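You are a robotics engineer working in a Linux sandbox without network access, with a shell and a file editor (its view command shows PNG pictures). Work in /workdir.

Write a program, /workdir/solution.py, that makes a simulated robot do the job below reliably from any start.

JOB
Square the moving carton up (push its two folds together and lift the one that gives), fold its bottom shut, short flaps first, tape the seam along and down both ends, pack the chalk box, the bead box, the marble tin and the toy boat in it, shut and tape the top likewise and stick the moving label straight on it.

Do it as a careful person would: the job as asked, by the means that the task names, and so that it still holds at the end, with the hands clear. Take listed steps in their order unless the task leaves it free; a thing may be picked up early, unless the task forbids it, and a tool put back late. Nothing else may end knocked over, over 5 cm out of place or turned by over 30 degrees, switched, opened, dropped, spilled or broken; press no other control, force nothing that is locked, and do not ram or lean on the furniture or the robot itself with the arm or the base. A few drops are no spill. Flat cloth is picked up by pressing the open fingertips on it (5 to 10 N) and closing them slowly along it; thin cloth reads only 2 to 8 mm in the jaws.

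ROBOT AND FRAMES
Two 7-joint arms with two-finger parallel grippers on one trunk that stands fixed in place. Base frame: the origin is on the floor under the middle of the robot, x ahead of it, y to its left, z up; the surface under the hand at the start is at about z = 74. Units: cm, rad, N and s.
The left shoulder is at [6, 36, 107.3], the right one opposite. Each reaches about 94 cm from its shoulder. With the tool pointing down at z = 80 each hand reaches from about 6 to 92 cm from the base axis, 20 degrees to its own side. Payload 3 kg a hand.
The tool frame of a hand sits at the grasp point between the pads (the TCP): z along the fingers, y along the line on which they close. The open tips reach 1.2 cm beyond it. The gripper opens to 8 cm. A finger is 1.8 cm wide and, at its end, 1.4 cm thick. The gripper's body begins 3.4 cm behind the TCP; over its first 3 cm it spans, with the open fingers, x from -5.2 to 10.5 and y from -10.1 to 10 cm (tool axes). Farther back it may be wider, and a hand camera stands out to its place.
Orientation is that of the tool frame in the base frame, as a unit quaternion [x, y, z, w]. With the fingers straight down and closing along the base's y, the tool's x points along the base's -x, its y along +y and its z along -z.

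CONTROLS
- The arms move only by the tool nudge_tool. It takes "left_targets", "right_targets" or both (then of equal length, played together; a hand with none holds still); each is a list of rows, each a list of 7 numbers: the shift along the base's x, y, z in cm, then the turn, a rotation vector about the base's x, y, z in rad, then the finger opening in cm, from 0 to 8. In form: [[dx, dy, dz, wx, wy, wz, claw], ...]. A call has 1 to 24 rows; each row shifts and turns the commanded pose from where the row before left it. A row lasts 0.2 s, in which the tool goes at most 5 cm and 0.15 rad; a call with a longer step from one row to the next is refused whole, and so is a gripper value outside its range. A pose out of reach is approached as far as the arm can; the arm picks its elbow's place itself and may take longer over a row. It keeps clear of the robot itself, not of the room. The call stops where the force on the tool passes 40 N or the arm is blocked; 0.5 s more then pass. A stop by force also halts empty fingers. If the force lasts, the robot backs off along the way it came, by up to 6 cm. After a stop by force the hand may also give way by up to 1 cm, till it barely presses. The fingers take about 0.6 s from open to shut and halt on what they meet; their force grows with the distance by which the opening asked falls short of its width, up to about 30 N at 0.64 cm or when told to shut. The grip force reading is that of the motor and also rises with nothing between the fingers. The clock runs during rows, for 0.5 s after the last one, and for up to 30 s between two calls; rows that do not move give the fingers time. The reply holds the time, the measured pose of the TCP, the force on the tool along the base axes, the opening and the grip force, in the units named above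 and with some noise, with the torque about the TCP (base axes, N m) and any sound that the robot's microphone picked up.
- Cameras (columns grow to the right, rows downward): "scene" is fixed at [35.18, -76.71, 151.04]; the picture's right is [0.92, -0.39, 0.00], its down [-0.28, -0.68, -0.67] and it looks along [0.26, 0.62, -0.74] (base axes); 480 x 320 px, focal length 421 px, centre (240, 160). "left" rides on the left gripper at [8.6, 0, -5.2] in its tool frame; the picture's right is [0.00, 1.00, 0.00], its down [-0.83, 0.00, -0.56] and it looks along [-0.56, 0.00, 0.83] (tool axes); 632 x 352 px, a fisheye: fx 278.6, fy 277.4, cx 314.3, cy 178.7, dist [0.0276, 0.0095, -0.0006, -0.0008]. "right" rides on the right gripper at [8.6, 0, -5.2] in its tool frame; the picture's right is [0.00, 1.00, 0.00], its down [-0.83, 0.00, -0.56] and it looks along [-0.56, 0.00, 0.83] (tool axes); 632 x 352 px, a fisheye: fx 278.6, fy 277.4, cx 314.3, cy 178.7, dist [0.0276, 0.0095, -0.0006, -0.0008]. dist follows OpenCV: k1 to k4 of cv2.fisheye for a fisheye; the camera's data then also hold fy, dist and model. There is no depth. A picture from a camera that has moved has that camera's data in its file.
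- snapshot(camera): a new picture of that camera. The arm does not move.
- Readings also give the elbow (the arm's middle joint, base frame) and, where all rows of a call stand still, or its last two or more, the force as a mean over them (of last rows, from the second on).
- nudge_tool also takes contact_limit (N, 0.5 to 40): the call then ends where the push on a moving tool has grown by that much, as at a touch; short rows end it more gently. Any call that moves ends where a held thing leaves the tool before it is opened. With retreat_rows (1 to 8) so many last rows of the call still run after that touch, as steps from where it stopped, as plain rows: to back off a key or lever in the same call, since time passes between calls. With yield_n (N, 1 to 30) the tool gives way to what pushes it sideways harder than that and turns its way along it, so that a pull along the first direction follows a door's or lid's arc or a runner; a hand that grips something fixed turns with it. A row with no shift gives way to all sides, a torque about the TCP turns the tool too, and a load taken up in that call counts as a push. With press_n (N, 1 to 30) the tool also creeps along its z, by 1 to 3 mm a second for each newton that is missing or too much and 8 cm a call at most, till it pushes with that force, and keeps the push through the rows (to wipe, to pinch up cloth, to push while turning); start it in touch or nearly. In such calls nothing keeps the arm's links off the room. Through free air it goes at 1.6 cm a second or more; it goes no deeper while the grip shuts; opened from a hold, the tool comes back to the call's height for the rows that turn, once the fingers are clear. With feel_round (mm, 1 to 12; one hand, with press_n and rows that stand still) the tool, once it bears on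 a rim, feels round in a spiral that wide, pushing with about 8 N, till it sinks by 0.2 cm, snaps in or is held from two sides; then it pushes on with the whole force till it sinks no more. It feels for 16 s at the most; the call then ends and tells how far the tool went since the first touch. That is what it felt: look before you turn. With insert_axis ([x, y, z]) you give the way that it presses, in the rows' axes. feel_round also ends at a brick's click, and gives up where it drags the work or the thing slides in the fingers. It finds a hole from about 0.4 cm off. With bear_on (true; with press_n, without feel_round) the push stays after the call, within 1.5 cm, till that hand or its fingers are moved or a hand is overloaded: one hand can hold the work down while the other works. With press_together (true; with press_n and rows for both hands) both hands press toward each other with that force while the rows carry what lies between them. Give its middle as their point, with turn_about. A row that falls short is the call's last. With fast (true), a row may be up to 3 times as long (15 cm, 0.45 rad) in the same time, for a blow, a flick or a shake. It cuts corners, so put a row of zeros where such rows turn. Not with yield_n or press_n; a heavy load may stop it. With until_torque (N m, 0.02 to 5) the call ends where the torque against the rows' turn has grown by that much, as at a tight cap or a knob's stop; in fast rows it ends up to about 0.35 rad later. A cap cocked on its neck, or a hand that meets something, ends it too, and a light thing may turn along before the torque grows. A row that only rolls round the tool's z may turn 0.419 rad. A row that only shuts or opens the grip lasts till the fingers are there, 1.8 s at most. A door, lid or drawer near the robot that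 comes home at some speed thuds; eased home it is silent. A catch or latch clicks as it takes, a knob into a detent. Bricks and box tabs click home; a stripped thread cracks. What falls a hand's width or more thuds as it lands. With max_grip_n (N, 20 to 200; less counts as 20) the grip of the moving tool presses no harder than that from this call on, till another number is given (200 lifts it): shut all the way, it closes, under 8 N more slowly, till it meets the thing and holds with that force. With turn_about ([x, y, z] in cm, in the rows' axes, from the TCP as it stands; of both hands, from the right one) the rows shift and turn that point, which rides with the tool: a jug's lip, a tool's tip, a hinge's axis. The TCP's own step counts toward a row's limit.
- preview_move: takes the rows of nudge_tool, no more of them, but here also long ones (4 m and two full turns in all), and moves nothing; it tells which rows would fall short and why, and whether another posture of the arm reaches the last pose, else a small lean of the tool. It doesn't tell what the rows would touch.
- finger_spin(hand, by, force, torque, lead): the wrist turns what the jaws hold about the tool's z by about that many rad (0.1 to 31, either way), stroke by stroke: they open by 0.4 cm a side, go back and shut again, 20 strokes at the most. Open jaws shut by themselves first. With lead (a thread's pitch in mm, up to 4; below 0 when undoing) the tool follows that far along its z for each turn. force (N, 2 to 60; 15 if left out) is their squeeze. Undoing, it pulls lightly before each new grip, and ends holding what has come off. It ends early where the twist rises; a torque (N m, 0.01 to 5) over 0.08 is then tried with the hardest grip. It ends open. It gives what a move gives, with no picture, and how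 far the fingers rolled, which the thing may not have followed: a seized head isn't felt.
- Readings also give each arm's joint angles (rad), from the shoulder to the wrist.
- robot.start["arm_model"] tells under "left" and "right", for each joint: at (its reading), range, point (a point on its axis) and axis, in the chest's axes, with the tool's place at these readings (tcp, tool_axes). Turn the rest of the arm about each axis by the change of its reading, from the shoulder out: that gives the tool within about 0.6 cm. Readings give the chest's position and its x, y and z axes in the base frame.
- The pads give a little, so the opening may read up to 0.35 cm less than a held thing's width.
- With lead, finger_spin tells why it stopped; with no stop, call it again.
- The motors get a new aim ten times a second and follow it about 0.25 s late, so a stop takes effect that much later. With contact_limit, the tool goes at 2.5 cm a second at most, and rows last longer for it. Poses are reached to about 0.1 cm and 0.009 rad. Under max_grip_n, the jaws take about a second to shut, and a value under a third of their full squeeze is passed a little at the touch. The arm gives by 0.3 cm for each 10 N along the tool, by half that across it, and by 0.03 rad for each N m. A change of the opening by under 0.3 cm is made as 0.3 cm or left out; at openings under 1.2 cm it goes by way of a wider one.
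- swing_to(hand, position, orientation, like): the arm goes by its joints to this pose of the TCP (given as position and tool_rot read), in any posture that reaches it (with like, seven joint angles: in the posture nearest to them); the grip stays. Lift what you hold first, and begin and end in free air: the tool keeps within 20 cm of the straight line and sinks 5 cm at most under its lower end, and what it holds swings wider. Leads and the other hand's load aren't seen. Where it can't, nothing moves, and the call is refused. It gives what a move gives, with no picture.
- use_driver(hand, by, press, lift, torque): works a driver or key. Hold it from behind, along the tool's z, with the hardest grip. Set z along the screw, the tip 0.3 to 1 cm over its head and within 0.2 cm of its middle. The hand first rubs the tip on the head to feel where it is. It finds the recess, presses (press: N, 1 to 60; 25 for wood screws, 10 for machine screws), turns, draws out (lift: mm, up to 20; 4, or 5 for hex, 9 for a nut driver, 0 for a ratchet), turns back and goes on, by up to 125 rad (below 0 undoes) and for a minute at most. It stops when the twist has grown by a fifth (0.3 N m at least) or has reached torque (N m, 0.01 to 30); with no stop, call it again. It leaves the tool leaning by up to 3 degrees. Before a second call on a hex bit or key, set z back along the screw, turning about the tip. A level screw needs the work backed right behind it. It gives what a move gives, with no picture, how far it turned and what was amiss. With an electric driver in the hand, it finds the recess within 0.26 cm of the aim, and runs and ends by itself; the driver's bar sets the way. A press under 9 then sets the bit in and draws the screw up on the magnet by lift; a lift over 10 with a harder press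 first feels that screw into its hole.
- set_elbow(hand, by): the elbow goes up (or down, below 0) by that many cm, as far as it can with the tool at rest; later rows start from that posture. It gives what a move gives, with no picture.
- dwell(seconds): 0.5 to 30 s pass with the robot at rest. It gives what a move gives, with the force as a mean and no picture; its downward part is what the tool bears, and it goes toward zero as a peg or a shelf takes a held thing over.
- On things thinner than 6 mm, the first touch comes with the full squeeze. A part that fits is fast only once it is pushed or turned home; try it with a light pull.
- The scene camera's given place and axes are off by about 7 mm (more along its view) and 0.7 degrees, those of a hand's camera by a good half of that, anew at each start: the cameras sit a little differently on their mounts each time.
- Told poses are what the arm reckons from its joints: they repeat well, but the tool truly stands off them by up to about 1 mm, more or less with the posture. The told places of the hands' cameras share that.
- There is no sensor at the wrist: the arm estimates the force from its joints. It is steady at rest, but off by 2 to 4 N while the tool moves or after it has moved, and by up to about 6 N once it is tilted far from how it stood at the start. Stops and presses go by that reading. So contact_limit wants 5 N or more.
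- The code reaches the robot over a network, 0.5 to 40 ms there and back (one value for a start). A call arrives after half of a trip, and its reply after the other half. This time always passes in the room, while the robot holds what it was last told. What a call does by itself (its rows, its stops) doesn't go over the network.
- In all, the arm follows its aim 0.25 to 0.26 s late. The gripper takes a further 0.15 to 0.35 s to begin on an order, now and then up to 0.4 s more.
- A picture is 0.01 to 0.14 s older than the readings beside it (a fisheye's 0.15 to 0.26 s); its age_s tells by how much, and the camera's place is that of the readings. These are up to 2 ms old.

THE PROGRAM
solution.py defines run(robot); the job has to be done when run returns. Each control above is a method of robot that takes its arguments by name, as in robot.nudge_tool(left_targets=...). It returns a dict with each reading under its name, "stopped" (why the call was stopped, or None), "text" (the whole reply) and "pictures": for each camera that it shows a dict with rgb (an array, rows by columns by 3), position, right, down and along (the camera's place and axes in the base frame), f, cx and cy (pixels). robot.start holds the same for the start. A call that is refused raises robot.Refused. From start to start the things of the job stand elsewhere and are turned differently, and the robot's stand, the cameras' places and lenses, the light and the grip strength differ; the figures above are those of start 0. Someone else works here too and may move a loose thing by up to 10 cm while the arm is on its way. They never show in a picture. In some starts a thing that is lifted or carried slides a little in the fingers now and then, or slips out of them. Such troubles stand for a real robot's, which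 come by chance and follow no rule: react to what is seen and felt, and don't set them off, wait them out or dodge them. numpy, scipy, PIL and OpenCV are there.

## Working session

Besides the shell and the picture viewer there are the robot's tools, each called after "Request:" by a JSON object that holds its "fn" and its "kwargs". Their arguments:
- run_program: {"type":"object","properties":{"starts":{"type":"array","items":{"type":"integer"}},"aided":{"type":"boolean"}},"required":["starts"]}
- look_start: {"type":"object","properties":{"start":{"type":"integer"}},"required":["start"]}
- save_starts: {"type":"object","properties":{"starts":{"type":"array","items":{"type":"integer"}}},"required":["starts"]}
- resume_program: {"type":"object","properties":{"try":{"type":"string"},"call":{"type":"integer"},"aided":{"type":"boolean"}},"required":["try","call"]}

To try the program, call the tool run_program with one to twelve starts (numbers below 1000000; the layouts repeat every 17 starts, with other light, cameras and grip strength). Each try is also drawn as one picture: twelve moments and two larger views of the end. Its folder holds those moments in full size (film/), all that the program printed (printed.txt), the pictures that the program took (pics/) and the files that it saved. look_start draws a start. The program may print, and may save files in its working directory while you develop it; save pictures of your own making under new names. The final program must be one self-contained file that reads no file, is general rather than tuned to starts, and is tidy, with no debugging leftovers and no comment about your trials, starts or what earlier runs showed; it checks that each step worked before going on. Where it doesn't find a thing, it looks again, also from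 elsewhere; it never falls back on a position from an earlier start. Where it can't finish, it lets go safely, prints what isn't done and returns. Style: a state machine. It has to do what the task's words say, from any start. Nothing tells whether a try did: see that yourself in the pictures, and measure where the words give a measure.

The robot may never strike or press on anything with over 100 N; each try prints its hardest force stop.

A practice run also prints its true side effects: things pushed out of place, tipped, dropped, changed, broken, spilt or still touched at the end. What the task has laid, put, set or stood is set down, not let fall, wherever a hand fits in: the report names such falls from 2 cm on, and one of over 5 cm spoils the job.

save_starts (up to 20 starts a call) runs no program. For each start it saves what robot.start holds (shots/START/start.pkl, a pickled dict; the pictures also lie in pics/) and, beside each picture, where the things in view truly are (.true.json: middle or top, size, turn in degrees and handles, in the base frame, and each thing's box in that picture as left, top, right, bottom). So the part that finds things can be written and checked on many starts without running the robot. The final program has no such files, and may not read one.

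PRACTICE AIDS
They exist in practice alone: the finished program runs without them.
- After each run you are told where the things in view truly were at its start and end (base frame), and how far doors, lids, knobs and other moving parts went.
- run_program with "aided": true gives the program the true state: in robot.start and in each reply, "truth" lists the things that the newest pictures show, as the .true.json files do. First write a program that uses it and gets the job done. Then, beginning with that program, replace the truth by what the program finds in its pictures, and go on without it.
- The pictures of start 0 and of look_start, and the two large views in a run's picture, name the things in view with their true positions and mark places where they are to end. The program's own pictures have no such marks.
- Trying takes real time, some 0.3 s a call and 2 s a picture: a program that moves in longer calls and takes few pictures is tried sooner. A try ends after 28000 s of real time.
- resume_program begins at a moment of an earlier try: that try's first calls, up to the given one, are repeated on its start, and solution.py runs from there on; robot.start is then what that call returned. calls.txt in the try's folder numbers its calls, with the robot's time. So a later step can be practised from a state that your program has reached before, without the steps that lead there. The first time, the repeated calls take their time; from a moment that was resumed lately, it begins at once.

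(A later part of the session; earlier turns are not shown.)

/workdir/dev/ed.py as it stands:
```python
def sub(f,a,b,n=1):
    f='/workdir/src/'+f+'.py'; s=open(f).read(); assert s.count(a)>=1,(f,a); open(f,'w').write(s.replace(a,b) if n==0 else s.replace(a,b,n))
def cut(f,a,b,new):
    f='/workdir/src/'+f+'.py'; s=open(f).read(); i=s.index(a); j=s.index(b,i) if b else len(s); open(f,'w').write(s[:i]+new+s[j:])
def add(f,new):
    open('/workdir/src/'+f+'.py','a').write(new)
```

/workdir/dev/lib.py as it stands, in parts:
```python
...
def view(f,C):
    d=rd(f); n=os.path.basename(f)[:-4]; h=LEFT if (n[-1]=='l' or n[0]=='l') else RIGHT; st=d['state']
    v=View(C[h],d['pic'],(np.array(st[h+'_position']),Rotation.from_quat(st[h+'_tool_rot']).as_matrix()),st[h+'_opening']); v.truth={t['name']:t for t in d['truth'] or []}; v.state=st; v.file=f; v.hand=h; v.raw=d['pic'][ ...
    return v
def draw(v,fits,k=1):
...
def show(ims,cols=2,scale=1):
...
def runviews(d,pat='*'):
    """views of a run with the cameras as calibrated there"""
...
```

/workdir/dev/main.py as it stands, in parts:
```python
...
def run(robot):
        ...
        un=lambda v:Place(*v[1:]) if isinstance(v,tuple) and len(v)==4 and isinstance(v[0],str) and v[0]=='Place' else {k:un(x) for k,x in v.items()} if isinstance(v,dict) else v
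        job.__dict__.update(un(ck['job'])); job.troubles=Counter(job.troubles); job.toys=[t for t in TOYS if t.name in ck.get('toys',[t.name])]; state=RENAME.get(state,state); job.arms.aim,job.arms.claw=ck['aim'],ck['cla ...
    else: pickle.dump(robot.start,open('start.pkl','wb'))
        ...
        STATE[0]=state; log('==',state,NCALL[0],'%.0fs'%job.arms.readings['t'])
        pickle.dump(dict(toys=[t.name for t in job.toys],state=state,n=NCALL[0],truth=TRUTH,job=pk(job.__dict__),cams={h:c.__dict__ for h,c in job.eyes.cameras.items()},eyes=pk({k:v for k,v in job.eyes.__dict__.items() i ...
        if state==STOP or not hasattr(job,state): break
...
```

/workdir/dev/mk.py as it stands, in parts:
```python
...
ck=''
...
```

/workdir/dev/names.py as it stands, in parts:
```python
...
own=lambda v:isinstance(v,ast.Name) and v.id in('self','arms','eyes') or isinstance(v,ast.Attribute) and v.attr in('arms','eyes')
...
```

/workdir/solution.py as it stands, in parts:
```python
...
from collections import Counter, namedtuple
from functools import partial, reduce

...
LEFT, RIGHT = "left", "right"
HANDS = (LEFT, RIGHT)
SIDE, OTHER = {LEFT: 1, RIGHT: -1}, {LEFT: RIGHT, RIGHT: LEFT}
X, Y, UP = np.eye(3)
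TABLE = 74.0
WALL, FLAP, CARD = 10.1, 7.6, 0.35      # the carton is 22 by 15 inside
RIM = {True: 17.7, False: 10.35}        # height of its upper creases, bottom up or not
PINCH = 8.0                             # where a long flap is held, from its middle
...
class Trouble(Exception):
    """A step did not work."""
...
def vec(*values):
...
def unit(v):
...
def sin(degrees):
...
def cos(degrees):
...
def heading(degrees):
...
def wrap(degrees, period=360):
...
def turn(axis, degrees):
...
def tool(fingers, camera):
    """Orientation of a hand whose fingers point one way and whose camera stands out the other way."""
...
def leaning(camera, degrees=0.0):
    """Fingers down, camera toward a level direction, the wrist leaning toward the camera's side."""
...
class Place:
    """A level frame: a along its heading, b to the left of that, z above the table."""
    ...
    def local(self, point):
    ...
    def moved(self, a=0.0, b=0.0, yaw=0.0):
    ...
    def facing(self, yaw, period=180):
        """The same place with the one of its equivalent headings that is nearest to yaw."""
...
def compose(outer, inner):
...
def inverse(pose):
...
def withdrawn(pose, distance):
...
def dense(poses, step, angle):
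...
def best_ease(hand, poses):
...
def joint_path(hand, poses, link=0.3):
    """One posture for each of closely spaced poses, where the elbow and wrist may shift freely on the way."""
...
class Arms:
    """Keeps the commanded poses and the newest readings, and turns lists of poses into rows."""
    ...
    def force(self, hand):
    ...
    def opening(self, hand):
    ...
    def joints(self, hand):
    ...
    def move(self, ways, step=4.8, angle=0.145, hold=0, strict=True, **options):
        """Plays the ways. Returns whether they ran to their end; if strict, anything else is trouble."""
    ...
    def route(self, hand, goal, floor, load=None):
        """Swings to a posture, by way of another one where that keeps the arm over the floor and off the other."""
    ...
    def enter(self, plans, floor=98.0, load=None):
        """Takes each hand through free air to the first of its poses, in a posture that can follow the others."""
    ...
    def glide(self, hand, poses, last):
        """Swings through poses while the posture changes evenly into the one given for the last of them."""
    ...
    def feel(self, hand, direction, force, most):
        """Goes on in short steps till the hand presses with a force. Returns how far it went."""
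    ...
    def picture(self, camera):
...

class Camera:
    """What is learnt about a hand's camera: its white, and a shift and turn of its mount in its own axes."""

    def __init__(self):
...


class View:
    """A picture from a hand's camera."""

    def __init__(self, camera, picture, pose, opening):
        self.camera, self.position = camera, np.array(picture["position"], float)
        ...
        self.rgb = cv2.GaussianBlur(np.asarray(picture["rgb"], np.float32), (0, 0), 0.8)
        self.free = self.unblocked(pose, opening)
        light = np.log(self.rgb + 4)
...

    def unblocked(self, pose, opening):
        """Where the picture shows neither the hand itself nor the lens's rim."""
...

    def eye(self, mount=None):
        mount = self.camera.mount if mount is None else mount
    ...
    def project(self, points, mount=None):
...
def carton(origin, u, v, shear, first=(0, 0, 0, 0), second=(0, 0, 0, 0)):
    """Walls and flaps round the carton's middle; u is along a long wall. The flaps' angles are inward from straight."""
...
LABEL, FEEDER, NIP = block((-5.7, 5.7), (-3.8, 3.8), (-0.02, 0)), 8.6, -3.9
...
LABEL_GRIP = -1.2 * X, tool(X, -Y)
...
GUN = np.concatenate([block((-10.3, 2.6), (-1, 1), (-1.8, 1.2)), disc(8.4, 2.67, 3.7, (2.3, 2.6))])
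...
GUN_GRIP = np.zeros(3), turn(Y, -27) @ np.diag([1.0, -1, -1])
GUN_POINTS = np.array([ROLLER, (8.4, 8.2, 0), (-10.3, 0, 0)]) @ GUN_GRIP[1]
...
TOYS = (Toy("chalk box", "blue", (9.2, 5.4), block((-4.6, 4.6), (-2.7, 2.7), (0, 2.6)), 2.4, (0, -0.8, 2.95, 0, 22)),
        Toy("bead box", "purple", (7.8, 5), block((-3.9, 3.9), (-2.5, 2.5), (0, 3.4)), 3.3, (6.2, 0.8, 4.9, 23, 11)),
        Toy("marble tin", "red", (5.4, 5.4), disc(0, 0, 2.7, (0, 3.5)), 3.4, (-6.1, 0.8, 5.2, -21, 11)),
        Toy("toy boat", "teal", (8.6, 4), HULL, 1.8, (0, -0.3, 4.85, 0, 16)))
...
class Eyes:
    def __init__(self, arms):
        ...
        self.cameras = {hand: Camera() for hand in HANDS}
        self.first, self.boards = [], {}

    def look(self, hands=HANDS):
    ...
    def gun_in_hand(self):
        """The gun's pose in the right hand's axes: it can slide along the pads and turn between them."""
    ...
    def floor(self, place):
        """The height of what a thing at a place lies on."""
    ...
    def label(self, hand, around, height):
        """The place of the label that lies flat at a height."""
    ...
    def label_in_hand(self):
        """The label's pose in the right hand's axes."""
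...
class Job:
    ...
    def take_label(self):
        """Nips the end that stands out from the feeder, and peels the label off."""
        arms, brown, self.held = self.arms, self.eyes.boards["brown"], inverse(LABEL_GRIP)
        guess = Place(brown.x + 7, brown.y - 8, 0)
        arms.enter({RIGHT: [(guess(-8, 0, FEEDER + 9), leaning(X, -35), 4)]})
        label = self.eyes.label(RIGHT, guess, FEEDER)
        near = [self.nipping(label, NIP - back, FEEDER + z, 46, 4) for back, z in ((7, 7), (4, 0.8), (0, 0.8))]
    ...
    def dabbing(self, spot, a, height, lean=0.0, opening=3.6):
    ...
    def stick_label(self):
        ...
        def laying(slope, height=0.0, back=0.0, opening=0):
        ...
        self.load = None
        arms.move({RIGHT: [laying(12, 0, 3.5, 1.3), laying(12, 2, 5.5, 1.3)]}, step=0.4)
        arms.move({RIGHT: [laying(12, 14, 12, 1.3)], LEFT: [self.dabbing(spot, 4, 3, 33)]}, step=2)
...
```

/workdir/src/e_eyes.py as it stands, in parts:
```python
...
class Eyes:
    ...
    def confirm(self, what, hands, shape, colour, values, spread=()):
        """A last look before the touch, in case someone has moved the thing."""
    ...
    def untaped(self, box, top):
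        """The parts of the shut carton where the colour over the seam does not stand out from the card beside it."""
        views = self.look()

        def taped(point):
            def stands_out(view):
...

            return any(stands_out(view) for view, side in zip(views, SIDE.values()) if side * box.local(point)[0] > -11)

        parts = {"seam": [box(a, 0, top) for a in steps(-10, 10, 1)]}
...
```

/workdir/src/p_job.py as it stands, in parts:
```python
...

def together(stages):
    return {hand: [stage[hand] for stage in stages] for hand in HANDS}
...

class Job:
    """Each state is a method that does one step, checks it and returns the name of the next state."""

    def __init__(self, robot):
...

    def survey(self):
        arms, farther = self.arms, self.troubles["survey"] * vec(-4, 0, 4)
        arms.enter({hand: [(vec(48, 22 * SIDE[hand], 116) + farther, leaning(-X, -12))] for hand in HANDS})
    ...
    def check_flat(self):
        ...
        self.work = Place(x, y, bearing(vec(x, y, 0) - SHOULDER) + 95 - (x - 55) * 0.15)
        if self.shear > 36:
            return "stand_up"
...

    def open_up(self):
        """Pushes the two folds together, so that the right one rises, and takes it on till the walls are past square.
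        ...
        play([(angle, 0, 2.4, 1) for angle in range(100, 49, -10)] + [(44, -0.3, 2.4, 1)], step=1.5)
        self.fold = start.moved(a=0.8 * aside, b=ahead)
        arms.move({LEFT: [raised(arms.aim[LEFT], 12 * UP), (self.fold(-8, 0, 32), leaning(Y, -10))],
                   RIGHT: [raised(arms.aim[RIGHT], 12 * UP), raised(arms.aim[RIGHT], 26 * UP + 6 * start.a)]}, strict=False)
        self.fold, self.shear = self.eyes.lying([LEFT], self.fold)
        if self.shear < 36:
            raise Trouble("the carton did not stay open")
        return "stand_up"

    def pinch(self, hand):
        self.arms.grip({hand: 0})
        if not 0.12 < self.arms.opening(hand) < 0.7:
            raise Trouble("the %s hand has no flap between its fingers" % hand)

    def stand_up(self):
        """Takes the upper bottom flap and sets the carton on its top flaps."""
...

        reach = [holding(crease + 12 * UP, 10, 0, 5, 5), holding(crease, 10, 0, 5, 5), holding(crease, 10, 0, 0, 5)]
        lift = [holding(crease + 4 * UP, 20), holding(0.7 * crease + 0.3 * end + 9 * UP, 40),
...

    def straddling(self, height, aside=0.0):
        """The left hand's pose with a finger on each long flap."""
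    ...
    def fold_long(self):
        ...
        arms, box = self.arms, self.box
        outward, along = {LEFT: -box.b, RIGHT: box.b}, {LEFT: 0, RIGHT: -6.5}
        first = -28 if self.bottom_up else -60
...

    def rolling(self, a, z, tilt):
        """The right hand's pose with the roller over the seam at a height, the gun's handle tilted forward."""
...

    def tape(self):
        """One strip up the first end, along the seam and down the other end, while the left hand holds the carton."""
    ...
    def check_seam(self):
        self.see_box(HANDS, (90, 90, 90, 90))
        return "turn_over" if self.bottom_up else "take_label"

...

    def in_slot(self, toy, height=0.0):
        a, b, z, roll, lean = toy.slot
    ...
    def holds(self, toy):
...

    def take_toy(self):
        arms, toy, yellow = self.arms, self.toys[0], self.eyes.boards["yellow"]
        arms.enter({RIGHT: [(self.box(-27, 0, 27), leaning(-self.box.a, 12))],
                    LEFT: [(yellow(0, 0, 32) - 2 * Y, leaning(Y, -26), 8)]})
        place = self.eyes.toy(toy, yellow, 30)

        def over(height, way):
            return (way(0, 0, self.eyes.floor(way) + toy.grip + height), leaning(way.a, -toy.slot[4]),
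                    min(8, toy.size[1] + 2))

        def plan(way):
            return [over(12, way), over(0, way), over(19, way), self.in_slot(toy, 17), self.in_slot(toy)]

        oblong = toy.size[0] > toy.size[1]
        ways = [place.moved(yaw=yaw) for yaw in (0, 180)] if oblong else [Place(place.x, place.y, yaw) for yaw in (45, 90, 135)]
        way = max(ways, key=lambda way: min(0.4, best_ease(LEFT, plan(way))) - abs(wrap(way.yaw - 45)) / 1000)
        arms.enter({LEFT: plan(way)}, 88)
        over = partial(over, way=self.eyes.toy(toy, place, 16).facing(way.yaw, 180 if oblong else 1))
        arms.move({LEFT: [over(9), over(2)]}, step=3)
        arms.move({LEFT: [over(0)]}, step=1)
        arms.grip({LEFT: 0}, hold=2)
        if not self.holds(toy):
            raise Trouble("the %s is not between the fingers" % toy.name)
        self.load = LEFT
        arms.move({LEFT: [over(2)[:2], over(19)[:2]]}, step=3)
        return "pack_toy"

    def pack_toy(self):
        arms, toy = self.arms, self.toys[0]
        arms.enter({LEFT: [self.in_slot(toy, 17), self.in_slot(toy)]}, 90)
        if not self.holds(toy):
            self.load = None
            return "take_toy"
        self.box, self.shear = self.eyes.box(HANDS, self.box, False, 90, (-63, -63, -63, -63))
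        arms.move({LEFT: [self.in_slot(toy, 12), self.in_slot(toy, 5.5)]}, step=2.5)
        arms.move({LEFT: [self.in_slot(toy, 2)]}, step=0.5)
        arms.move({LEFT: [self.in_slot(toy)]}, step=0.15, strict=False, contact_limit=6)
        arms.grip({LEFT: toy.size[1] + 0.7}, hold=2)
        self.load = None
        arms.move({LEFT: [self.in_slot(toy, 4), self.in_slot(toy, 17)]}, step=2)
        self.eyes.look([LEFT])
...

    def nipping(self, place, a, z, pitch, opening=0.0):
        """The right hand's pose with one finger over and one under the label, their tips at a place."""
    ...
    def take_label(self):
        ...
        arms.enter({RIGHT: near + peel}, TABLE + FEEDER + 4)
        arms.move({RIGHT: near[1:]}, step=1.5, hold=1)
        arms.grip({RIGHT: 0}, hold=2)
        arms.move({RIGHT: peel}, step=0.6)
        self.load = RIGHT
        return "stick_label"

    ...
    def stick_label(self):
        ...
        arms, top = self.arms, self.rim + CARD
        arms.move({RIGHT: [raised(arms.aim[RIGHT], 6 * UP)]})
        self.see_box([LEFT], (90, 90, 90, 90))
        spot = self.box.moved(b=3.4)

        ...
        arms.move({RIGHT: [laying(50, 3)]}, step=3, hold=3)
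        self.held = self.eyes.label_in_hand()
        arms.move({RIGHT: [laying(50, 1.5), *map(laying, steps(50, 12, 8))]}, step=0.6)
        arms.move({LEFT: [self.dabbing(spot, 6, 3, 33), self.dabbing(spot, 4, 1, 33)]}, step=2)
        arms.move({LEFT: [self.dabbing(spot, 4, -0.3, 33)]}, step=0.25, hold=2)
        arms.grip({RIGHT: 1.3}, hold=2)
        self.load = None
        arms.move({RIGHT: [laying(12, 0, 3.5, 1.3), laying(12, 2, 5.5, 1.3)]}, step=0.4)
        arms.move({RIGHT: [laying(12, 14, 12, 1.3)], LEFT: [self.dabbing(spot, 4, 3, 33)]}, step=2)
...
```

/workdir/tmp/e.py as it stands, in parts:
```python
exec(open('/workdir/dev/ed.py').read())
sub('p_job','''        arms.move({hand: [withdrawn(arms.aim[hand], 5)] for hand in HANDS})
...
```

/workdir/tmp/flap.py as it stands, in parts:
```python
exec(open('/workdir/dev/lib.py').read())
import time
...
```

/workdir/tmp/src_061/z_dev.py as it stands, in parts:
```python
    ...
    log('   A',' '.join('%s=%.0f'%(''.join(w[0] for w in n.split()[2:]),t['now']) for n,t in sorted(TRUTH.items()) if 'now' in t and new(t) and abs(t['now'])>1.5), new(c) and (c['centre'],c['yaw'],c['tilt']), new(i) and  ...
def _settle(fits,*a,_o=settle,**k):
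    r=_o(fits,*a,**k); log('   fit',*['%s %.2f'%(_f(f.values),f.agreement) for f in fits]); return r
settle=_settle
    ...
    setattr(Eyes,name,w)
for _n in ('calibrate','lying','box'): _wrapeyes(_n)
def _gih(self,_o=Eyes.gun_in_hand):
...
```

```bash
cd /workdir; python3 - <<'E'
exec(open('/workdir/dev/ed.py').read())
P='p_job'
cut(P,'def together(','    def survey(','''def clamping(place, height, roll, squeeze, lift=0.0):
    """Both hands' open fingertips against the end walls of a carton that is rolled about its length."""
    rolled, pitch = turn(UP, place.yaw) @ turn(X, roll), np.interp(roll, [30, 150], [44, -45])
    corner = 0.9 * np.sign(pitch)
    return {hand: touching(place(0, 0, height + lift) + rolled @ vec(side * (11 + CARD - squeeze), 0, corner),
                           rolled @ tool(vec(-side * cos(pitch), 0, -sin(pitch)), -UP), vec(-corner, 0, 1.2), 8)
            for hand, side in SIDE.items()}


def together(stages):
    return {hand: [stage[hand] for stage in stages] for hand in HANDS}


# After trouble in a state: the hands that draw back, and the state to go on with. Any other state is tried again.
RECOVERY = {state: way for states, way in (
    (("place_flat", "open_up"), (HANDS, "check_flat")),
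    (("check_flat",), (HANDS, "survey")),
    (("stand_up", "square"), (HANDS, "find_carton")),
    (("fold_short", "put_back", "fold_long", "hold_shut", "check_seam", "spread"), (HANDS, "check_open")),
    (("take_gun", "aim_gun", "tape", "return_gun"), ([RIGHT], "take_gun")),
    (("take_toy", "pack_toy"), ([LEFT], "check_toy"))) for state in states}
MOST_VISITS = 8
FLAPS = ((7.5, 90), (11, 180), (7.5, 270), (11, 0))     # how far from the middle each flap's crease is, and which way
SHUT, FOLDED = (90,) * 4, (42, 57) * 2                  # folded flaps spring back this far


class Job:
    """Each state is a method that does one step, checks it and returns the name of the next state."""

    def __init__(self, robot):
        self.arms = Arms(robot)
        self.eyes = Eyes(self.arms)
        self.visits, self.toys, self.bottom_up, self.taped = Counter(), list(TOYS), True, False
        self.fold = self.work = self.box = self.gun = self.toy_place = self.held = None
        self.shear, self.flaps = 0, np.zeros(4)

    def step(self, state):
        self.visits[state] += 1
        if self.visits[state] > MOST_VISITS:
            return "give_up"
        try:
            return getattr(self, state)()
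        except (Trouble, self.arms.robot.Refused) as trouble:
            print("In %s: %s" % (state, trouble))
        self.visits[state] += 1
        hands, again = RECOVERY.get(state, (HANDS, state))
        self.draw_back(hands)
        return again

    def draw_back(self, hands):
        """Lifts hands clear of the carton. They keep what they carry, and let go of anything else."""
        arms = self.arms
        with suppress(Trouble):
            for hand in hands:
                if hand != arms.load and arms.claw[hand] == 0:
                    arms.grip({hand: min(8, arms.opening(hand) + 3)}, strict=False)
            back = {hand: withdrawn(arms.aim[hand], 0 if hand == arms.load else 5) for hand in hands}
            arms.move({hand: [pose, raised(pose, max(0, TABLE + RIM[True] + 13 - pose[0][2]) * UP)]
                       for hand, pose in back.items()}, step=2, strict=False)

    @property
    def rim(self):
        """Height of the creases that are uppermost."""
        return RIM[self.bottom_up]

    def over_box(self, hand):
        end = SIDE[hand] * self.box.a
        return self.box(0, 0, RIM[True] + 16) + 12 * end, leaning(end, 8), 8

    def see_box(self, hands, choices=(), shears=()):
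        """Measures the standing carton from above. Returns whether it is where it was."""
        self.arms.enter({hand: [self.over_box(hand)] for hand in hands})
        before, guesses = self.box, [(*self.box.values, shear, *self.flaps) for shear in (self.shear, *shears)]
        self.box, self.shear, self.flaps = self.eyes.box(hands, self.bottom_up, guesses, choices)
        return self.box.near(before, 1.5, 6)

    def confirm_box(self, hands):
        self.eyes.confirm("carton", hands, partial(standing_carton, self.bottom_up), "card",
                          (*self.box.values, self.shear, *self.flaps), (2, 5, 5, 5, 5))

    @staticmethod
    def over_flat(place, height, spread=11):
        """Both hands on a line through the flat carton's middle, the fingertips at a height."""
        return {hand: (place(-SIDE[hand] * spread, 0, height + 1.2), leaning(-place.a), 2) for hand in HANDS}

''')
sub(P,'self.troubles["survey"] * vec(-4, 0, 4)','self.visits["survey"] // 2 * vec(-3, 0, 3)')
cut(P,'        if self.shear > 36:','    def open_up','''        if self.shear > 27:
            return "stand_up"
        if min(high - fold.y, fold.y - 37 - low) > 2 and abs(fold.yaw + 90) < 6 and abs(fold(18.5)[0] - front - 5) < 3:
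            return "open_up"
        return "place_flat"

''')
cut(P,'        self.fold = start.moved(a=0.8','    def stand_up','''        self.fold = start.moved(a=0.8 * aside, b=ahead)
        arms.move({hand: [raised(arms.aim[hand], 14 * UP)] for hand in HANDS}, strict=False)
        return "check_flat"

    def pinches(self, hand):
        return self.arms.claw[hand] == 0 and 0.12 < self.arms.opening(hand) < 0.7

    def pinch(self, hands):
        self.arms.grip({hand: 0 for hand in hands})
        if not all(map(self.pinches, hands)):
            raise Trouble("there is no flap between the fingers")

''')
cut(P,'        reach = [holding(crease + 12','    def straddling','''        pitch = np.interp(shear, [25, 42], [22, 10])
        reach = [holding(crease + height * UP, pitch, 0, back, 5) for height, back in ((12, 5), (0, 5), (0, 0))]
        lift = [holding(crease + 4 * UP, pitch + 10), holding(0.7 * crease + 0.3 * end + 9 * UP, 40),
                holding(end + 6 * UP, 70, swing / 3), holding(end + 3 * UP, 92, swing)]
        arms.enter({RIGHT: [(work(-24, 6, 38), leaning(-work.a))], LEFT: reach + lift})
        self.box, self.flaps = work, np.zeros(4)
        arms.move({LEFT: reach[1:2]}, step=3)
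        self.eyes.confirm("carton", [LEFT], lying_carton, "card", (*tube.values, shear), [2])
        arms.move({LEFT: reach[2:]}, step=3)
        self.pinch([LEFT])
        arms.move({LEFT: lift}, step=3, angle=0.12)
        arms.move({LEFT: [holding(end + 0.15 * UP, 90, swing)]}, step=1)
        self.pinch([LEFT])
        return "square"

    def find_carton(self):
        """After a mishap in standing it up, the carton may stand or lie."""
        with suppress(Trouble):
            self.see_box(HANDS, [(-24, 0), (0,)] * 2, (50, 90))
            return "square"
        return "check_flat"

    def square(self):
        """Holds both long flaps, shears the walls past square and back, and bends these flaps outward."""
        arms, hold, free = self.arms, {hand: PINCH for hand in HANDS}, [h for h in HANDS if not self.pinches(h)]

        def pinching(hand, box, shear, bend=0.0, opening=0):
            side = SIDE[hand]
            crease = box(side * (hold[hand] - 7.5 * cos(shear)), -side * 7.675 * sin(shear), self.rim - 0.1)
            tilt = turn(box.a, side * bend)
            return crease + 5.8 * tilt @ UP, tilt @ leaning(side * box.a, 12), opening

        def both(stages):
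            return {hand: [pinching(hand, self.work, *stage) for stage in stages] for hand in HANDS}

        arms.enter({hand: [raised(pinching(hand, self.box, self.shear, 0, 5), 12 * UP + 6 * SIDE[hand] * self.box.a),
                           pinching(hand, self.work, 70), pinching(hand, self.work, 90, 55)] for hand in free})
        box, shear, _ = self.eyes.box(free, True, [(*self.box.values, self.shear + 5, *self.flaps)])
        if LEFT not in free:
            hold[LEFT] = box.local(arms.pose(LEFT)[0])[0] + 7.5 * cos(shear)
        take = {hand: pinching(hand, box, shear, -self.flaps[1 + SIDE[hand]], 5) for hand in free}
        arms.move({hand: [raised(pose, 6 * UP + 1.2 * SIDE[hand] * box.a), pose] for hand, pose in take.items()}, step=3)
        self.pinch(free)
        arms.move(both([(s,) for s in [*steps(shear, 136, 8), 136, 136, *steps(136, 90, 8)]]), step=2)
        arms.move(both([(90, bend) for bend in (15, 30, 45, 55, 55, 40, 25)]))
        arms.grip({hand: 5 for hand in HANDS})
        self.box, self.shear, self.flaps = self.work, 90, vec(-24, 0, -24, 0)
        arms.move({hand: [withdrawn(arms.aim[hand], 5), self.over_box(hand)] for hand in HANDS}, strict=False)
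        return "check_open"

    def check_open(self):
        """Looks how the upper flaps stand, and picks the step that they call for."""
        self.see_box(HANDS, [(-24 if self.bottom_up else -65, 0, folded) for folded in FOLDED])
        long, short = self.flaps[::2], self.flaps[1::2]
        if abs(self.shear - 90) > 9 and self.bottom_up and max(self.flaps) < 20:
            return "square"
        if self.toys and not self.bottom_up:
            return "spread" if max(self.flaps) > -40 else "take_toy"
        if min(short) < 30:
            return "spread" if max(long) > 10 else "fold_short"
        return "fold_long" if self.box.near(self.work, 4.5, 10) or self.visits["put_back"] > 2 else "put_back"

    def crease(self, flap, along=0.0, height=0.0):
        """A point on a flap's crease, and the way outward from there."""
        half, way = FLAPS[flap]
        outward = heading(self.box.yaw + way)
        return self.box(along, 0, self.rim + height) + half * outward, outward

    def fold_short(self):
        arms, flap = self.arms, {LEFT: 3, RIGHT: 1}

        def at(angle, out=0.0, up=0.0):
            poses, reach = {}, np.interp(angle, [0, 60, 100, 130], [6, 5, 4, 3.2])
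            for hand in HANDS:
                crease, outward = self.crease(flap[hand], 0, up - 0.1)
                poses[hand] = folding(crease + out * outward, outward, angle, reach)
            return poses

        first = min(0, *self.flaps[1::2]) - 3
        fold = [at(angle) for angle in [*steps(first, 130, 9), 130, *steps(130, 70, 15)]]
        arms.enter(together([at(first, 2, 7), *fold]))
        arms.move(together([at(first, 2, 3)]))
        self.confirm_box(HANDS)
        arms.move(together([at(first, 2), *fold]), step=1.5)
        arms.move(together([at(70, 5, 10)]))
        self.flaps[1::2] = FOLDED[1::2]
        return "check_open"

    def carry(self, first, way, last):
        """Clamps the carton by its end walls and takes it somewhere else; first and last are (place, height, roll)."""
        arms = self.arms

        def carrying(squeeze):
            return together([clamping(place, height, roll, squeeze) for place, height, roll in way])

        near = together([clamping(*first, -6, 16), clamping(*first, -3, 3), clamping(*first, -0.8)])
        arms.enter({hand: near[hand] + carrying(0)[hand] for hand in HANDS})
        arms.move({hand: near[hand][1:2] for hand in HANDS})
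        self.confirm_box(HANDS)
        arms.move({hand: near[hand][2:] for hand in HANDS}, hold=2)
        free = arms.force(LEFT) - arms.force(RIGHT)
        for squeeze in (0.35, 0.5, 0.65, 0.8):
            arms.move(together([clamping(*first, squeeze)]), step=0.15, hold=2)
            if (arms.force(LEFT) - arms.force(RIGHT) - free) @ self.box.a / 2 > 11:
                break
        else:
            raise Trouble("the carton is not between the hands")
        arms.move(carrying(squeeze), step=2, angle=0.1)
        arms.move(together([clamping(*last, squeeze), clamping(*last, -0.5)]), step=0.2)
        self.box = last[0]
        arms.move(together([clamping(*last, -3, 3), clamping(*last, -6, 20)]), strict=False)

    def put_back(self):
        """Returns a carton that has been moved to the place where the arms can tape it."""
        box, work, height = self.box, self.work, 12.5 if self.bottom_up else 7.4
        self.carry((box, height, 180), [(box, height + 1, 180), (work, height + 1, 180)], (work, height, 180))
        return "check_open"

''')
cut(P,'        outward, along = {LEFT: -box.b','    def rolling(','''        flap, along = {LEFT: 2, RIGHT: 0}, {LEFT: 0, RIGHT: -6.5}
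        first = {hand: min(0, self.flaps[flap[hand]]) - 3 for hand in HANDS}

        def at(hand, angle):
            return folding(*self.crease(flap[hand], along[hand]), angle, np.interp(angle, [0, 60, 100], [6, 4.5, 4]),
                           np.interp(angle, [0, 60], [0, 28]))

        def beside(hand, height):
            return raised(at(hand, first[hand]), height * UP - 2 * SIDE[hand] * box.b)

        def holding(height):
            return box(0, 4.3, self.rim + 1.2 + height), leaning(box.b), 8

        arms.enter({LEFT: [beside(LEFT, 12), at(LEFT, 0), at(LEFT, 92)], RIGHT: [holding(14), at(RIGHT, 92)]})
        arms.move({LEFT: [beside(LEFT, 3)], RIGHT: [holding(5)]})
        self.confirm_box(HANDS)
        arms.move({LEFT: [beside(LEFT, 0)], RIGHT: [holding(-0.5)]}, step=1.2)
        arms.move({LEFT: [at(LEFT, angle) for angle in steps(first[LEFT], 65, 9)]}, step=1.2)
        arms.move({RIGHT: [raised(arms.aim[RIGHT], 3.5 * UP), holding(11), beside(RIGHT, 8), beside(RIGHT, 0)]}, step=3)
        arms.move({LEFT: [at(LEFT, angle) for angle in steps(65, 94, 9)]}, step=1.2)
        arms.move({RIGHT: [at(RIGHT, angle) for angle in steps(first[RIGHT], 94, 9)]}, step=1.2, hold=2)
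        arms.move({LEFT: [raised(arms.aim[LEFT], 4 * UP - 2 * box.b),
                          raised(arms.aim[LEFT], 13 * UP - 4 * box.b + 8 * box.a)]}, step=2.5)
        return "hold_shut"

    def hold_shut(self):
        arms, self.flaps, self.taped = self.arms, vec(*SHUT), False
        arms.enter({LEFT: [self.straddling(13, -1.5), self.straddling(0)]}, TABLE + self.rim + 9)
        arms.move({LEFT: [self.straddling(7.5, -1.5)]})
        arms.move({LEFT: [self.straddling(3, -1.5), self.straddling(1)]}, step=1)
        arms.move({LEFT: [self.straddling(-0.4)]}, step=0.3)
        arms.move({RIGHT: [raised(arms.aim[RIGHT], 3 * UP), raised(arms.aim[RIGHT], 12 * UP - 6 * self.box.a)]},
                  strict=False)
        if not self.see_box([RIGHT], [(-24, 90), (90,)] * 2) or min(self.flaps) < 60:
            raise Trouble("the flaps are not held shut")
        return "take_gun"

    def take_gun(self):
        arms, eyes = self.arms, self.eyes
        if arms.load:
            return "return_gun"

        def grip(place, height=0.0):
            return (*compose(place.pose(eyes.gun_height(place) + height), GUN_GRIP), 7)

        gun = self.gun or Place(eyes.boards["brown"].x - 5, eyes.boards["brown"].y + 5, 0)
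        if arms.lost is not None:
            gun = Place(*arms.lost[:2], gun.yaw)
        arms.enter({RIGHT: [grip(gun, 24), grip(gun)]})
        gun = eyes.gun(gun, 26)
        arms.enter({RIGHT: [grip(gun, 24), grip(gun)]})
        posture = arms.joints(RIGHT)
        arms.move({RIGHT: [withdrawn(grip(gun), 9)]})
        gun = eyes.gun(gun, 20)
        arms.move({RIGHT: [withdrawn(grip(gun), 9), withdrawn(grip(gun), 5)]})
        arms.move({RIGHT: [grip(gun)]}, step=0.5, contact_limit=12)
        eyes.confirm("tape gun", [RIGHT], partial(level, GUN, eyes.gun_height(gun)), "red", gun.values)
        arms.grip({RIGHT: 0}, hold=3)
        if not 1.6 < arms.opening(RIGHT) < 2.8:
            raise Trouble("the tape gun's handle is not between the fingers")
        self.gun = gun if arms.lost is None else self.gun
        arms.load, arms.lost, self.held = RIGHT, None, inverse(GUN_GRIP)
        arms.move({RIGHT: [grip(gun, height)[:2] for height in (1, 4)]}, step=3)
        arms.glide(RIGHT, [grip(gun, height)[:2] for height in (13, 24)], posture)
        self.held = eyes.gun_in_hand()
        return "return_gun" if self.taped else "aim_gun"

''')
cut(P,'    def tape(','    def in_slot(','''    def seam_postures(self):
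        """The right arm's postures before the first wall and where the roller comes down on the top."""
        lead, rest = (dense([self.rolling(*stage) for stage in stages], 2.5, 0.1) for stages in (
            [*BEFORE_WALL, *((-12.3, *stage) for stage in UP_WALL), *OVER_EDGE],
            [*((a, 1, tilt) for a, tilt in ALONG_SEAM), *ROUND_EDGE, (12.3, -TAB, 77), (12.4, -TAB, 30)]))
        path = joint_path(RIGHT, lead + rest)
        if path is None:
            raise Trouble("the right arm cannot follow the seam")
        return path[0], path[len(lead) - 1]

    def aim_gun(self):
        self.arms.route(RIGHT, self.seam_postures()[0], max(92, TABLE + self.rim + 4.3), GUN_POINTS)
        self.held = self.eyes.gun_in_hand()
        self.arms.move({RIGHT: [self.rolling(*stage) for stage in BEFORE_WALL[1:]]}, step=3, hold=3)
        return "tape"

    def tape(self):
        """One strip up the first end, along the seam and down the other end, while the left hand holds the carton.

        Once the tape has stuck there is no way back, so a move that ends early does not end the strip.
        """
        arms, box, posture, self.taped = self.arms, self.box, self.seam_postures()[1], True

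        def roll(stages, step=2.0):
            arms.move({RIGHT: [self.rolling(*stage) for stage in stages]}, step, 0.08, 2, False)

        def pressing(b, height):
            return touching(box(6, b, self.rim + CARD + height), leaning(-box.b, 28), vec(0.9, 0, 1.2), 6)

        a = BEFORE_WALL[-1][0] + arms.feel(RIGHT, box.a, 4, 2)
        roll([(a, *stage) for stage in UP_WALL], 0.6)
        arms.glide(RIGHT, [self.rolling(*stage) for stage in OVER_EDGE], posture)
        z = 2 - arms.feel(RIGHT, -UP, 6, 1.75)
        roll([(a, z, tilt) for a, tilt in ALONG_SEAM[:2]], 1)
        arms.move({LEFT: [self.straddling(4), raised(self.straddling(4), 4 * box.a - 5 * box.b), pressing(-11, 3)]})
        roll([(a, z, tilt) for a, tilt in ALONG_SEAM[2:]], 1)
        roll(ROUND_EDGE)
        arms.move({LEFT: [pressing(-6.7, 2), pressing(-6.7, 1)]}, strict=False)
        arms.move({LEFT: [pressing(-6.7, -0.6)]}, step=0.3, hold=2, strict=False)
        a, free = ROUND_EDGE[-1][0], [arms.force(RIGHT)]
        for most, z in ((2, -1.6), (0.75, -3.2), (0.5, -TAB)):
            a -= arms.feel(RIGHT, -box.a, 4, most, free)
            roll([(a, z, 77)], 0.6)
        roll([(a + 0.4, -TAB, tilt) for tilt in (60, 45, 35, 28)])
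        roll([(a + 3, -TAB, 28), (20, -4, 28)], 1.5)
        arms.move({LEFT: [pressing(-8, 4), raised(pressing(-20, 10), 14 * box.a)],
                   RIGHT: [self.rolling(20, -4, 28), self.rolling(20, 8, 28)]}, strict=False)
        arms.move({RIGHT: [self.rolling(0, 9, 10)]}, strict=False)
        return "return_gun"

    def return_gun(self):
        arms = self.arms

        def above(height):
            return compose(self.gun.pose(self.eyes.gun_height(self.gun) + height), inverse(self.held))

        arms.enter({RIGHT: [above(22), above(0)]}, TABLE + self.rim + 4, GUN_POINTS)
        posture = arms.joints(RIGHT)
        with suppress(Trouble):
            self.held = self.eyes.gun_in_hand()
        arms.move({RIGHT: [above(3)]}, step=3)
        arms.move({RIGHT: [above(0.05)]}, step=0.4, strict=False, contact_limit=12)
        arms.load = None
        arms.grip({RIGHT: 7})
        arms.move({RIGHT: [withdrawn(arms.aim[RIGHT], 6)]})
        arms.glide(RIGHT, [above(15), above(24)], posture)
        gun = self.eyes.gun(self.gun, 20)
        if not gun.near(self.gun, 3, 15):
            arms.lost = gun()
            raise Trouble("the tape gun is not back in its place")
        return "check_seam" if self.taped else "take_gun"

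    def check_seam(self):
        self.see_box(HANDS)
        bare = self.eyes.untaped(self.box, self.rim + CARD)
        if bare:
            print("No tape is seen on the carton's " + " and ".join(bare))
            return "hold_shut"
        self.visits.clear()
        return "turn_over" if self.bottom_up else "take_label"

    def turn_over(self):
        """Rolls the carton over in the air."""
        self.see_box(HANDS)
        box, aloft, work = self.box, Place(self.work.x + 6, self.work.y, 90), self.work
        self.carry((box, 10.6, 0), [(box, 15.6, 0), *((aloft, 21, roll) for roll in range(0, 181, 10)),
                                    (work, 12.4, 180), (work, 8.4, 180)], (work, 7.4, 180))
        self.bottom_up, self.flaps, self.taped = False, np.zeros(4), False
        return "check_open"

    def spread(self):
        """Bends two opposite flaps outward, so that the hand fits in; going together, they keep the carton still."""
        arms, long = self.arms, max(self.flaps[::2]) > -40
        flap = {LEFT: 2, RIGHT: 0} if long else {LEFT: 3, RIGHT: 1}

        def at(angle, height=0.0):
            return {hand: spreading(*self.crease(flap[hand], 0, height), angle,
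                                    np.interp(angle, [0, 90, 130], [5.6, 5, 4.2]), np.interp(angle, [0, 90], [22, 10]))
                    for hand in HANDS}

        first, last = -18 - np.clip(max(self.flaps[list(flap.values())]), 0, 40), 76 if self.bottom_up else 125
        bend, leave = [at(angle) for angle in steps(first, last, 9)], [at(last - 35), at(last - 70), at(last - 85, 9)]
        arms.enter(together([at(first, 9), *bend, *leave]))
        arms.move(together([at(first, 4)]), step=3)
        self.confirm_box(HANDS)
        arms.move(together(bend), step=1.3, hold=1)
        arms.move(together(leave), step=2.5)
        self.flaps[list(flap.values())] = -24 if self.bottom_up else -65
        return "check_open"

''')
sub(P,'MOST_VISITS = 8\n','''MOST_VISITS = 10                                        # a visit that ends in trouble counts twice
''')
sub(P,'''

class Job:''','''
# The way of the gun's roller: along the seam, the height over it, and the handle's tilt. The first wall is met at a
# steep tilt, which keeps the hand's body over the label feeder.
TAB = 4.8
BEFORE_WALL = [(-17, 7, -45), (-17, -TAB, -45), (-13.5, -TAB, -45)]
UP_WALL = [(-2.5, -50), (0, -56), (2, -60)]
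OVER_EDGE = [(-12 + 2.2 * share, 2, -60 + 65 * share) for share in np.linspace(0.2, 1, 5)]
ALONG_SEAM = [(-6, 7), (-1, 10), (5, 15), (11, 22)]
ROUND_EDGE = [(12, 1.2, 30), (13, 1, 45), (13.3, -0.3, 77)]


class Job:''')
cut(P,'    def take_toy(','    def nipping(','''    def take_toy(self):
        arms, eyes, toy = self.arms, self.eyes, self.toys[0]
        around = eyes.boards["yellow"] if arms.lost is None or self.visits["take_toy"] > 4 else Place(*arms.lost[:2], 0)
        arms.enter({RIGHT: [(self.box(-27, 0, 27), leaning(-self.box.a, 12), 0)],
                    LEFT: [(around(0, 0, 32) - 2 * Y, leaning(Y, -26), 8)]})
        place = eyes.toy(toy, around, 30)

        def over(height, way):
            return (way(0, 0, eyes.floor(way) + toy.grip + height), leaning(way.a, -toy.slot[4]),
                    min(8, toy.size[1] + 2))

        def plan(way):
            return [over(12, way), over(0, way), over(19, way), self.in_slot(toy, 17), self.in_slot(toy)]

        oblong = toy.size[0] > toy.size[1]
        ways = [place.moved(yaw=yaw) for yaw in (0, 180)] if oblong else [Place(place.x, place.y, yaw) for yaw in (45, 90, 135)]
        way = max(ways, key=lambda way: min(0.4, best_ease(LEFT, plan(way))) - abs(wrap(way.yaw - 45)) / 1000)
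        arms.enter({LEFT: plan(way)}, 88)
        place = eyes.toy(toy, place, 16)
        way = place.facing(way.yaw, 180 if oblong else 1)
        arms.move({LEFT: [over(9, way), over(4.5, way)]}, step=3)
        arms.move({LEFT: [over(0, way)]}, step=0.5, contact_limit=12)
        eyes.confirm(toy.name, [LEFT], partial(level, toy.slabs, eyes.floor(place)), toy.colour, place.values)
        arms.grip({LEFT: 0}, hold=2)
        if not self.holds(toy):
            raise Trouble("the %s is not between the fingers" % toy.name)
        arms.load, arms.lost, self.toy_place = LEFT, None, over(0, way)[:2]
        arms.move({LEFT: [raised(self.toy_place, height * UP) for height in (2, 19)]}, step=3)
        return "pack_toy"

    def pack_toy(self):
        arms, toy = self.arms, self.toys[0]
        arms.enter({LEFT: [self.in_slot(toy, 17), self.in_slot(toy)]}, 90)
        self.box, self.shear, self.flaps = self.eyes.box(HANDS, False, [(*self.box.values, self.shear, *self.flaps)])
        arms.move({LEFT: [self.in_slot(toy, 12), self.in_slot(toy, 8)]}, step=2.5)
        self.confirm_box([RIGHT])
        arms.move({LEFT: [self.in_slot(toy, 2)]}, step=0.5, contact_limit=10)
        arms.move({LEFT: [self.in_slot(toy)]}, step=0.15, strict=False, contact_limit=6)
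        arms.load = None
        arms.grip({LEFT: toy.size[1] + 0.7}, hold=2)
        arms.move({LEFT: [self.in_slot(toy, 4), self.in_slot(toy, 17)]}, step=2)
        return "check_toy"

    def check_toy(self):
        arms, toy = self.arms, self.toys[0]
        if arms.load and self.holds(toy):
            return "pack_toy"
        arms.load = None
        arms.enter({LEFT: [(self.box(0, 0, 21), leaning(-self.box.b, -22), 8)]})
        if self.eyes.packed(toy, self.box):
            self.toys.pop(0)
            self.visits.clear()
            arms.lost = None
        return "take_toy" if self.toys else "check_open"

''')
sub(P,'''        arms.move({RIGHT: peel}, step=0.6)
        self.load = RIGHT
''','''        arms.load = RIGHT
        arms.move({RIGHT: peel + [raised(peel[-1], 6 * UP)]}, step=0.6)
''')
sub(P,'''        arms.move({RIGHT: near[1:]}, step=1.5, hold=1)
''','''        arms.move({RIGHT: near[1:2]}, step=1.5)
        self.eyes.confirm("label", [RIGHT], partial(level, LABEL, FEEDER), "label", label.values)
        arms.move({RIGHT: near[2:]}, step=1.5, hold=1)
''')
sub(P,'''        arms.move({RIGHT: [raised(arms.aim[RIGHT], 6 * UP)]})
        self.see_box([LEFT], (90, 90, 90, 90))
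''','''        self.see_box([LEFT])
''')
sub(P,'''        self.held = self.eyes.label_in_hand()
''','''        self.held = self.eyes.label_in_hand()
        self.confirm_box([LEFT])
''')
sub(P,'''        arms.grip({RIGHT: 1.3}, hold=2)
        self.load = None
''','''        arms.load = None
        arms.grip({RIGHT: 1.3}, hold=2)
''')
sub(P,'''        self.see_box(HANDS, (90, 90, 90, 90))
        self.eyes.label(LEFT''','''        self.see_box(HANDS)
        self.eyes.label(LEFT''')
sub('a_geom','from functools','from contextlib import suppress\nfrom functools')
E
python3 - <<'E'
import re
s=open('/workdir/src/z_dev.py').read()
s=s.replace("for _n in ('calibrate','lying','box')","for _n in ('calibrate','lying','box','confirm')")
s+='''
def _conf(self,what,*a,_o=Eyes.confirm):
    log('   confirm',what,_f(a[3]))
    try: return _o(self,what,*a)
    finally:
        if 'carton' not in what: tell(what)
Eyes.confirm=_conf
'''
s=s.replace("def _settle(fits,*a,_o=settle,**k):\n    r=_o(fits,*a,**k); log(","def _settle(fits,*a,_o=settle,**k):\n    r=_o(fits,*a,**k); log(")
open('/workdir/src/z_dev.py','w').write(s)
s=open('/workdir/dev/main.py').read()
s=s.replace("job.troubles=Counter(job.troubles);","job.visits=Counter(job.visits); job.arms.load,job.arms.lost=ck.get('load',(None,None));").replace("aim=job.arms.aim,","aim=job.arms.aim,load=(job.arms.load,job.arms.lost),")
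open('/workdir/dev/main.py','w').write(s)
E
python3 dev/mk.py; python3 dev/names.py solution.py; grep -n "self.load\|troubles" src/p_job.py
```

```text
undefined set()
no attr {'__dict__'}
unused {'row', 'run', 'sys', 'time', 'json'}
```

```bash
cd /workdir; python3 - <<'E'
exec(open('/workdir/dev/ed.py').read())
P='p_job'
sub('d_view','def __init__(self, camera, picture, pose, opening):','def __init__(self, camera, picture, own, other):')
sub('d_view','self.free = self.unblocked(pose, opening)','self.free = self.unblocked(own, other)')
cut('d_view','    def unblocked(','    def eye(','''    def unblocked(self, own, other):
        """Where the picture shows neither the lens's rim nor a hand; each is a position, axes and an opening."""
        free = np.zeros(self.rgb.shape[:2], np.uint8)
        cv2.circle(free, tuple(map(int, self.centre)), int(self.focal[0] * 1.1), 1, -1)
        free[-22:] = free[:3] = 0
        for side in (-1, 1):
            finger = [(x, side * (own[2] / 2 + y), z) for x in (-1.1, 1.1) for y, z in
                      ((-0.2, 1.35), (1.6, 1.35), (-0.2, -1.2), (3.3, -2), (0.3, -3.4), (4.5, -3.4))]
            corners = self.project(own[0] + np.array(finger) @ own[1].T).astype(np.int32)
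            cv2.fillConvexPoly(free, cv2.convexHull(corners), 0)
        fingers = [(0, side * (other[2] / 2 + radius - 0.5), z, radius) for side in (-1, 1)
                   for z, radius in ((0.4, 1.2), (-1, 1.3), (-2.6, 1.7))]
        for *middle, radius in fingers + HAND_BALLS:
            point = other[0] + other[1] @ middle
            if unit(point - self.position) @ self.axes[:, 2] > 0.1:
                size = self.focal[0] * radius / np.linalg.norm(point - self.position)
                cv2.circle(free, tuple(map(int, self.project(point))), int(size), 0, -1)
        return cv2.erode(free, np.ones((9, 9), np.uint8)).astype(np.float32)

''')
sub('d_view','''

class Camera:''','''HAND_BALLS = [*((0, y, -6.5, 3.9) for y in (-7.5, -3.7, 0, 3.7, 7.5)), (9, 0, -6.8, 3.6),
              *((0, 0, z, 5.2) for z in (-12, -17, -22, -27))]


class Camera:''')
sub('e_eyes','''        arms = self.arms
        return [View(self.cameras[hand], arms.picture(hand), arms.pose(hand), arms.opening(hand)) for hand in hands]
''','''        at = {hand: (*self.arms.pose(hand), self.arms.opening(hand)) for hand in HANDS}
        self.newest = [View(self.cameras[hand], self.arms.picture(hand), at[hand], at[OTHER[hand]]) for hand in hands]
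        return self.newest
''')
sub('e_eyes','self.first, self.boards = [], {}','self.first, self.newest, self.boards = [], [], {}')
sub('e_eyes','''stand out from the card beside it."""
        views = self.look()

''','''stand out from the card beside it."""
''')
sub('e_eyes','''            return any(stands_out(view) for view, side in zip(views, SIDE.values()) if side * box.local(point)[0] > -11)
''','''            return any(stands_out(view) for view, side in zip(self.newest, SIDE.values())
                       if side * box.local(point)[0] > -11)
''')
sub(P,'''                if hand != arms.load and arms.claw[hand] == 0:
''','''                if hand != arms.load and arms.claw[hand] == 0 and arms.opening(hand) > 0.15:
''')
sub(P,'''        self.visits.clear()
        return "turn_over" if''','''        self.done(BOTTOM if self.bottom_up else TOP)
        return "turn_over" if''')
sub(P,'''        self.see_box(HANDS)
        box, aloft''','''        box, aloft''')
sub(P,'''            self.toys.pop(0)
            self.visits.clear()
''','''            self.done(PACKING + self.toys.pop(0).name)
''')
sub(P,'''            return "square"
        if self.toys and''','''            return "square"
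        self.done(SQUARING)
        if self.toys and''')
sub(P,'''    (("take_toy", "pack_toy"), ([LEFT], "check_toy")))''','''    (("turn_over",), (HANDS, "check_seam")),
    (("take_toy", "pack_toy"), ([LEFT], "check_toy")),
    (("stick_label",), (HANDS, "take_label")),
    (("press_label", "check_label"), (HANDS, "check_label")))''')
sub(P,'''# After trouble in a state''','''SQUARING, BOTTOM, PACKING = "squaring the carton up", "shutting and taping the bottom", "packing the "
TOP, LABELLING = "shutting and taping the top", "sticking the label on"

# After trouble in a state''')
sub(P,'''        self.shear, self.flaps = 0, np.zeros(4)
''','''        self.shear, self.flaps = 0, np.zeros(4)
        self.todo = [SQUARING, BOTTOM, *(PACKING + toy.name for toy in TOYS), TOP, LABELLING]
''')
sub(P,'''    def draw_back(''','''    def done(self, part):
        if part in self.todo:
            self.todo.remove(part)
            self.visits.clear()

    def draw_back(''')
sub(P,'''        arms.move({LEFT: [self.in_slot(toy, 2)]}, step=0.5, contact_limit=10)
        arms.move({LEFT: [self.in_slot(toy)]}, step=0.15, strict=False, contact_limit=6)
''','''        if arms.move({LEFT: [self.in_slot(toy, 2)]}, step=0.5, strict=False, contact_limit=10):
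            arms.move({LEFT: [self.in_slot(toy)]}, step=0.15, strict=False, contact_limit=6)
        if self.box.local(arms.pose(LEFT)[0])[2] > self.rim - 2:
            raise Trouble("the %s does not go into the carton" % toy.name)
''')
sub(P,'''        arms, brown, self.held = self.arms, self.eyes.boards["brown"], inverse(LABEL_GRIP)
''','''        arms, brown, self.held = self.arms, self.eyes.boards["brown"], inverse(LABEL_GRIP)
        if arms.load:
            return "stick_label"
''')
sub(P,'''        self.held = self.eyes.label_in_hand()
''','''        try:
            self.held = self.eyes.label_in_hand()
        except Trouble:
            arms.load = arms.load if self.visits["stick_label"] < 3 else None
            raise
''')
cut(P,'''        arms.move({RIGHT: [laying(12, 0, 3.5, 1.3)''',None,'''        arms.move({RIGHT: [laying(12, 0, 3.5, 1.3), laying(12, 2, 5.5, 1.3)]}, step=0.4, strict=False)
        arms.move({RIGHT: [laying(12, 14, 12, 1.3)], LEFT: [self.dabbing(spot, 4, 3, 33)]}, step=2, strict=False)
        return "press_label"

    def press_label(self):
        arms, spot = self.arms, self.box.moved(b=3.4)
        arms.move({LEFT: [self.dabbing(spot, 4.7, 2)]})
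        for a in np.linspace(4.7, -4.7, 7):
            arms.move({LEFT: [self.dabbing(spot, a, height) for height in (1, 0.6, 0.3, 0, -0.3, -0.3, -0.3, -0.3, 1)]})
        arms.move({LEFT: [self.dabbing(spot, -4, 8)]})
        return "check_label"

    def check_label(self):
        if not self.see_box(HANDS):
            return "press_label"
        if not self.eyes.label(LEFT, self.box, self.rim + CARD).near(self.box.moved(b=3.4), 3, 7):
            print("The label does not lie straight on the top")
            return "give_up"
        self.done(LABELLING)
        return None

    def give_up(self):
        """Sets down what is carried, lifts the hands clear and tells what is left."""
        arms = self.arms
        with suppress(Trouble, arms.robot.Refused):
            if arms.load == RIGHT and arms.opening(RIGHT) > 1:
                self.return_gun()
            elif arms.load == LEFT:
                arms.enter({LEFT: [raised(self.toy_place, 19 * UP), self.toy_place]})
                arms.move({LEFT: [self.toy_place]}, step=0.5, strict=False, contact_limit=8)
                arms.load = None
        self.draw_back(HANDS)
        print("Not done: " + ", ".join(self.todo))
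        return None
''')
s=open('/workdir/dev/lib.py').read()
s=s.replace("v=View(C[h],d['pic'],(np.array(st[h+'_position']),Rotation.from_quat(st[h+'_tool_rot']).as_matrix()),st[h+'_opening']);","at=lambda h:(np.array(st[h+'_position']),Rotation.from_quat(st[h+'_tool_rot']).as_matrix(),st[h+'_opening']); v=View(C[h],d['pic'],at(h),at(OTHER[h]));")
open('/workdir/dev/lib.py','w').write(s)
s=open('/workdir/dev/main.py').read()
s=s.replace("not in('cameras','first','fits')","not in('cameras','first','fits','newest')")
open('/workdir/dev/main.py','w').write(s)
E
python3 dev/mk.py; python3 dev/names.py solution.py; cat > tmp/t.py <<'E'
exec(open('/workdir/dev/lib.py').read())
vs=runviews('061_start45','fold_long_r')[:1]+runviews('063_start45','stick_label_l')[1:2]+runviews('061_start45','square_r')+runviews('061_start45','pack_toy_r')[:1]
show([draw(v,[]) for v in vs],2,.8)
E
python3 tmp/t.py
```

```text
undefined set()
no attr {'__dict__'}
unused {'row', 'sys', 'json', 'time', 'run'}
```

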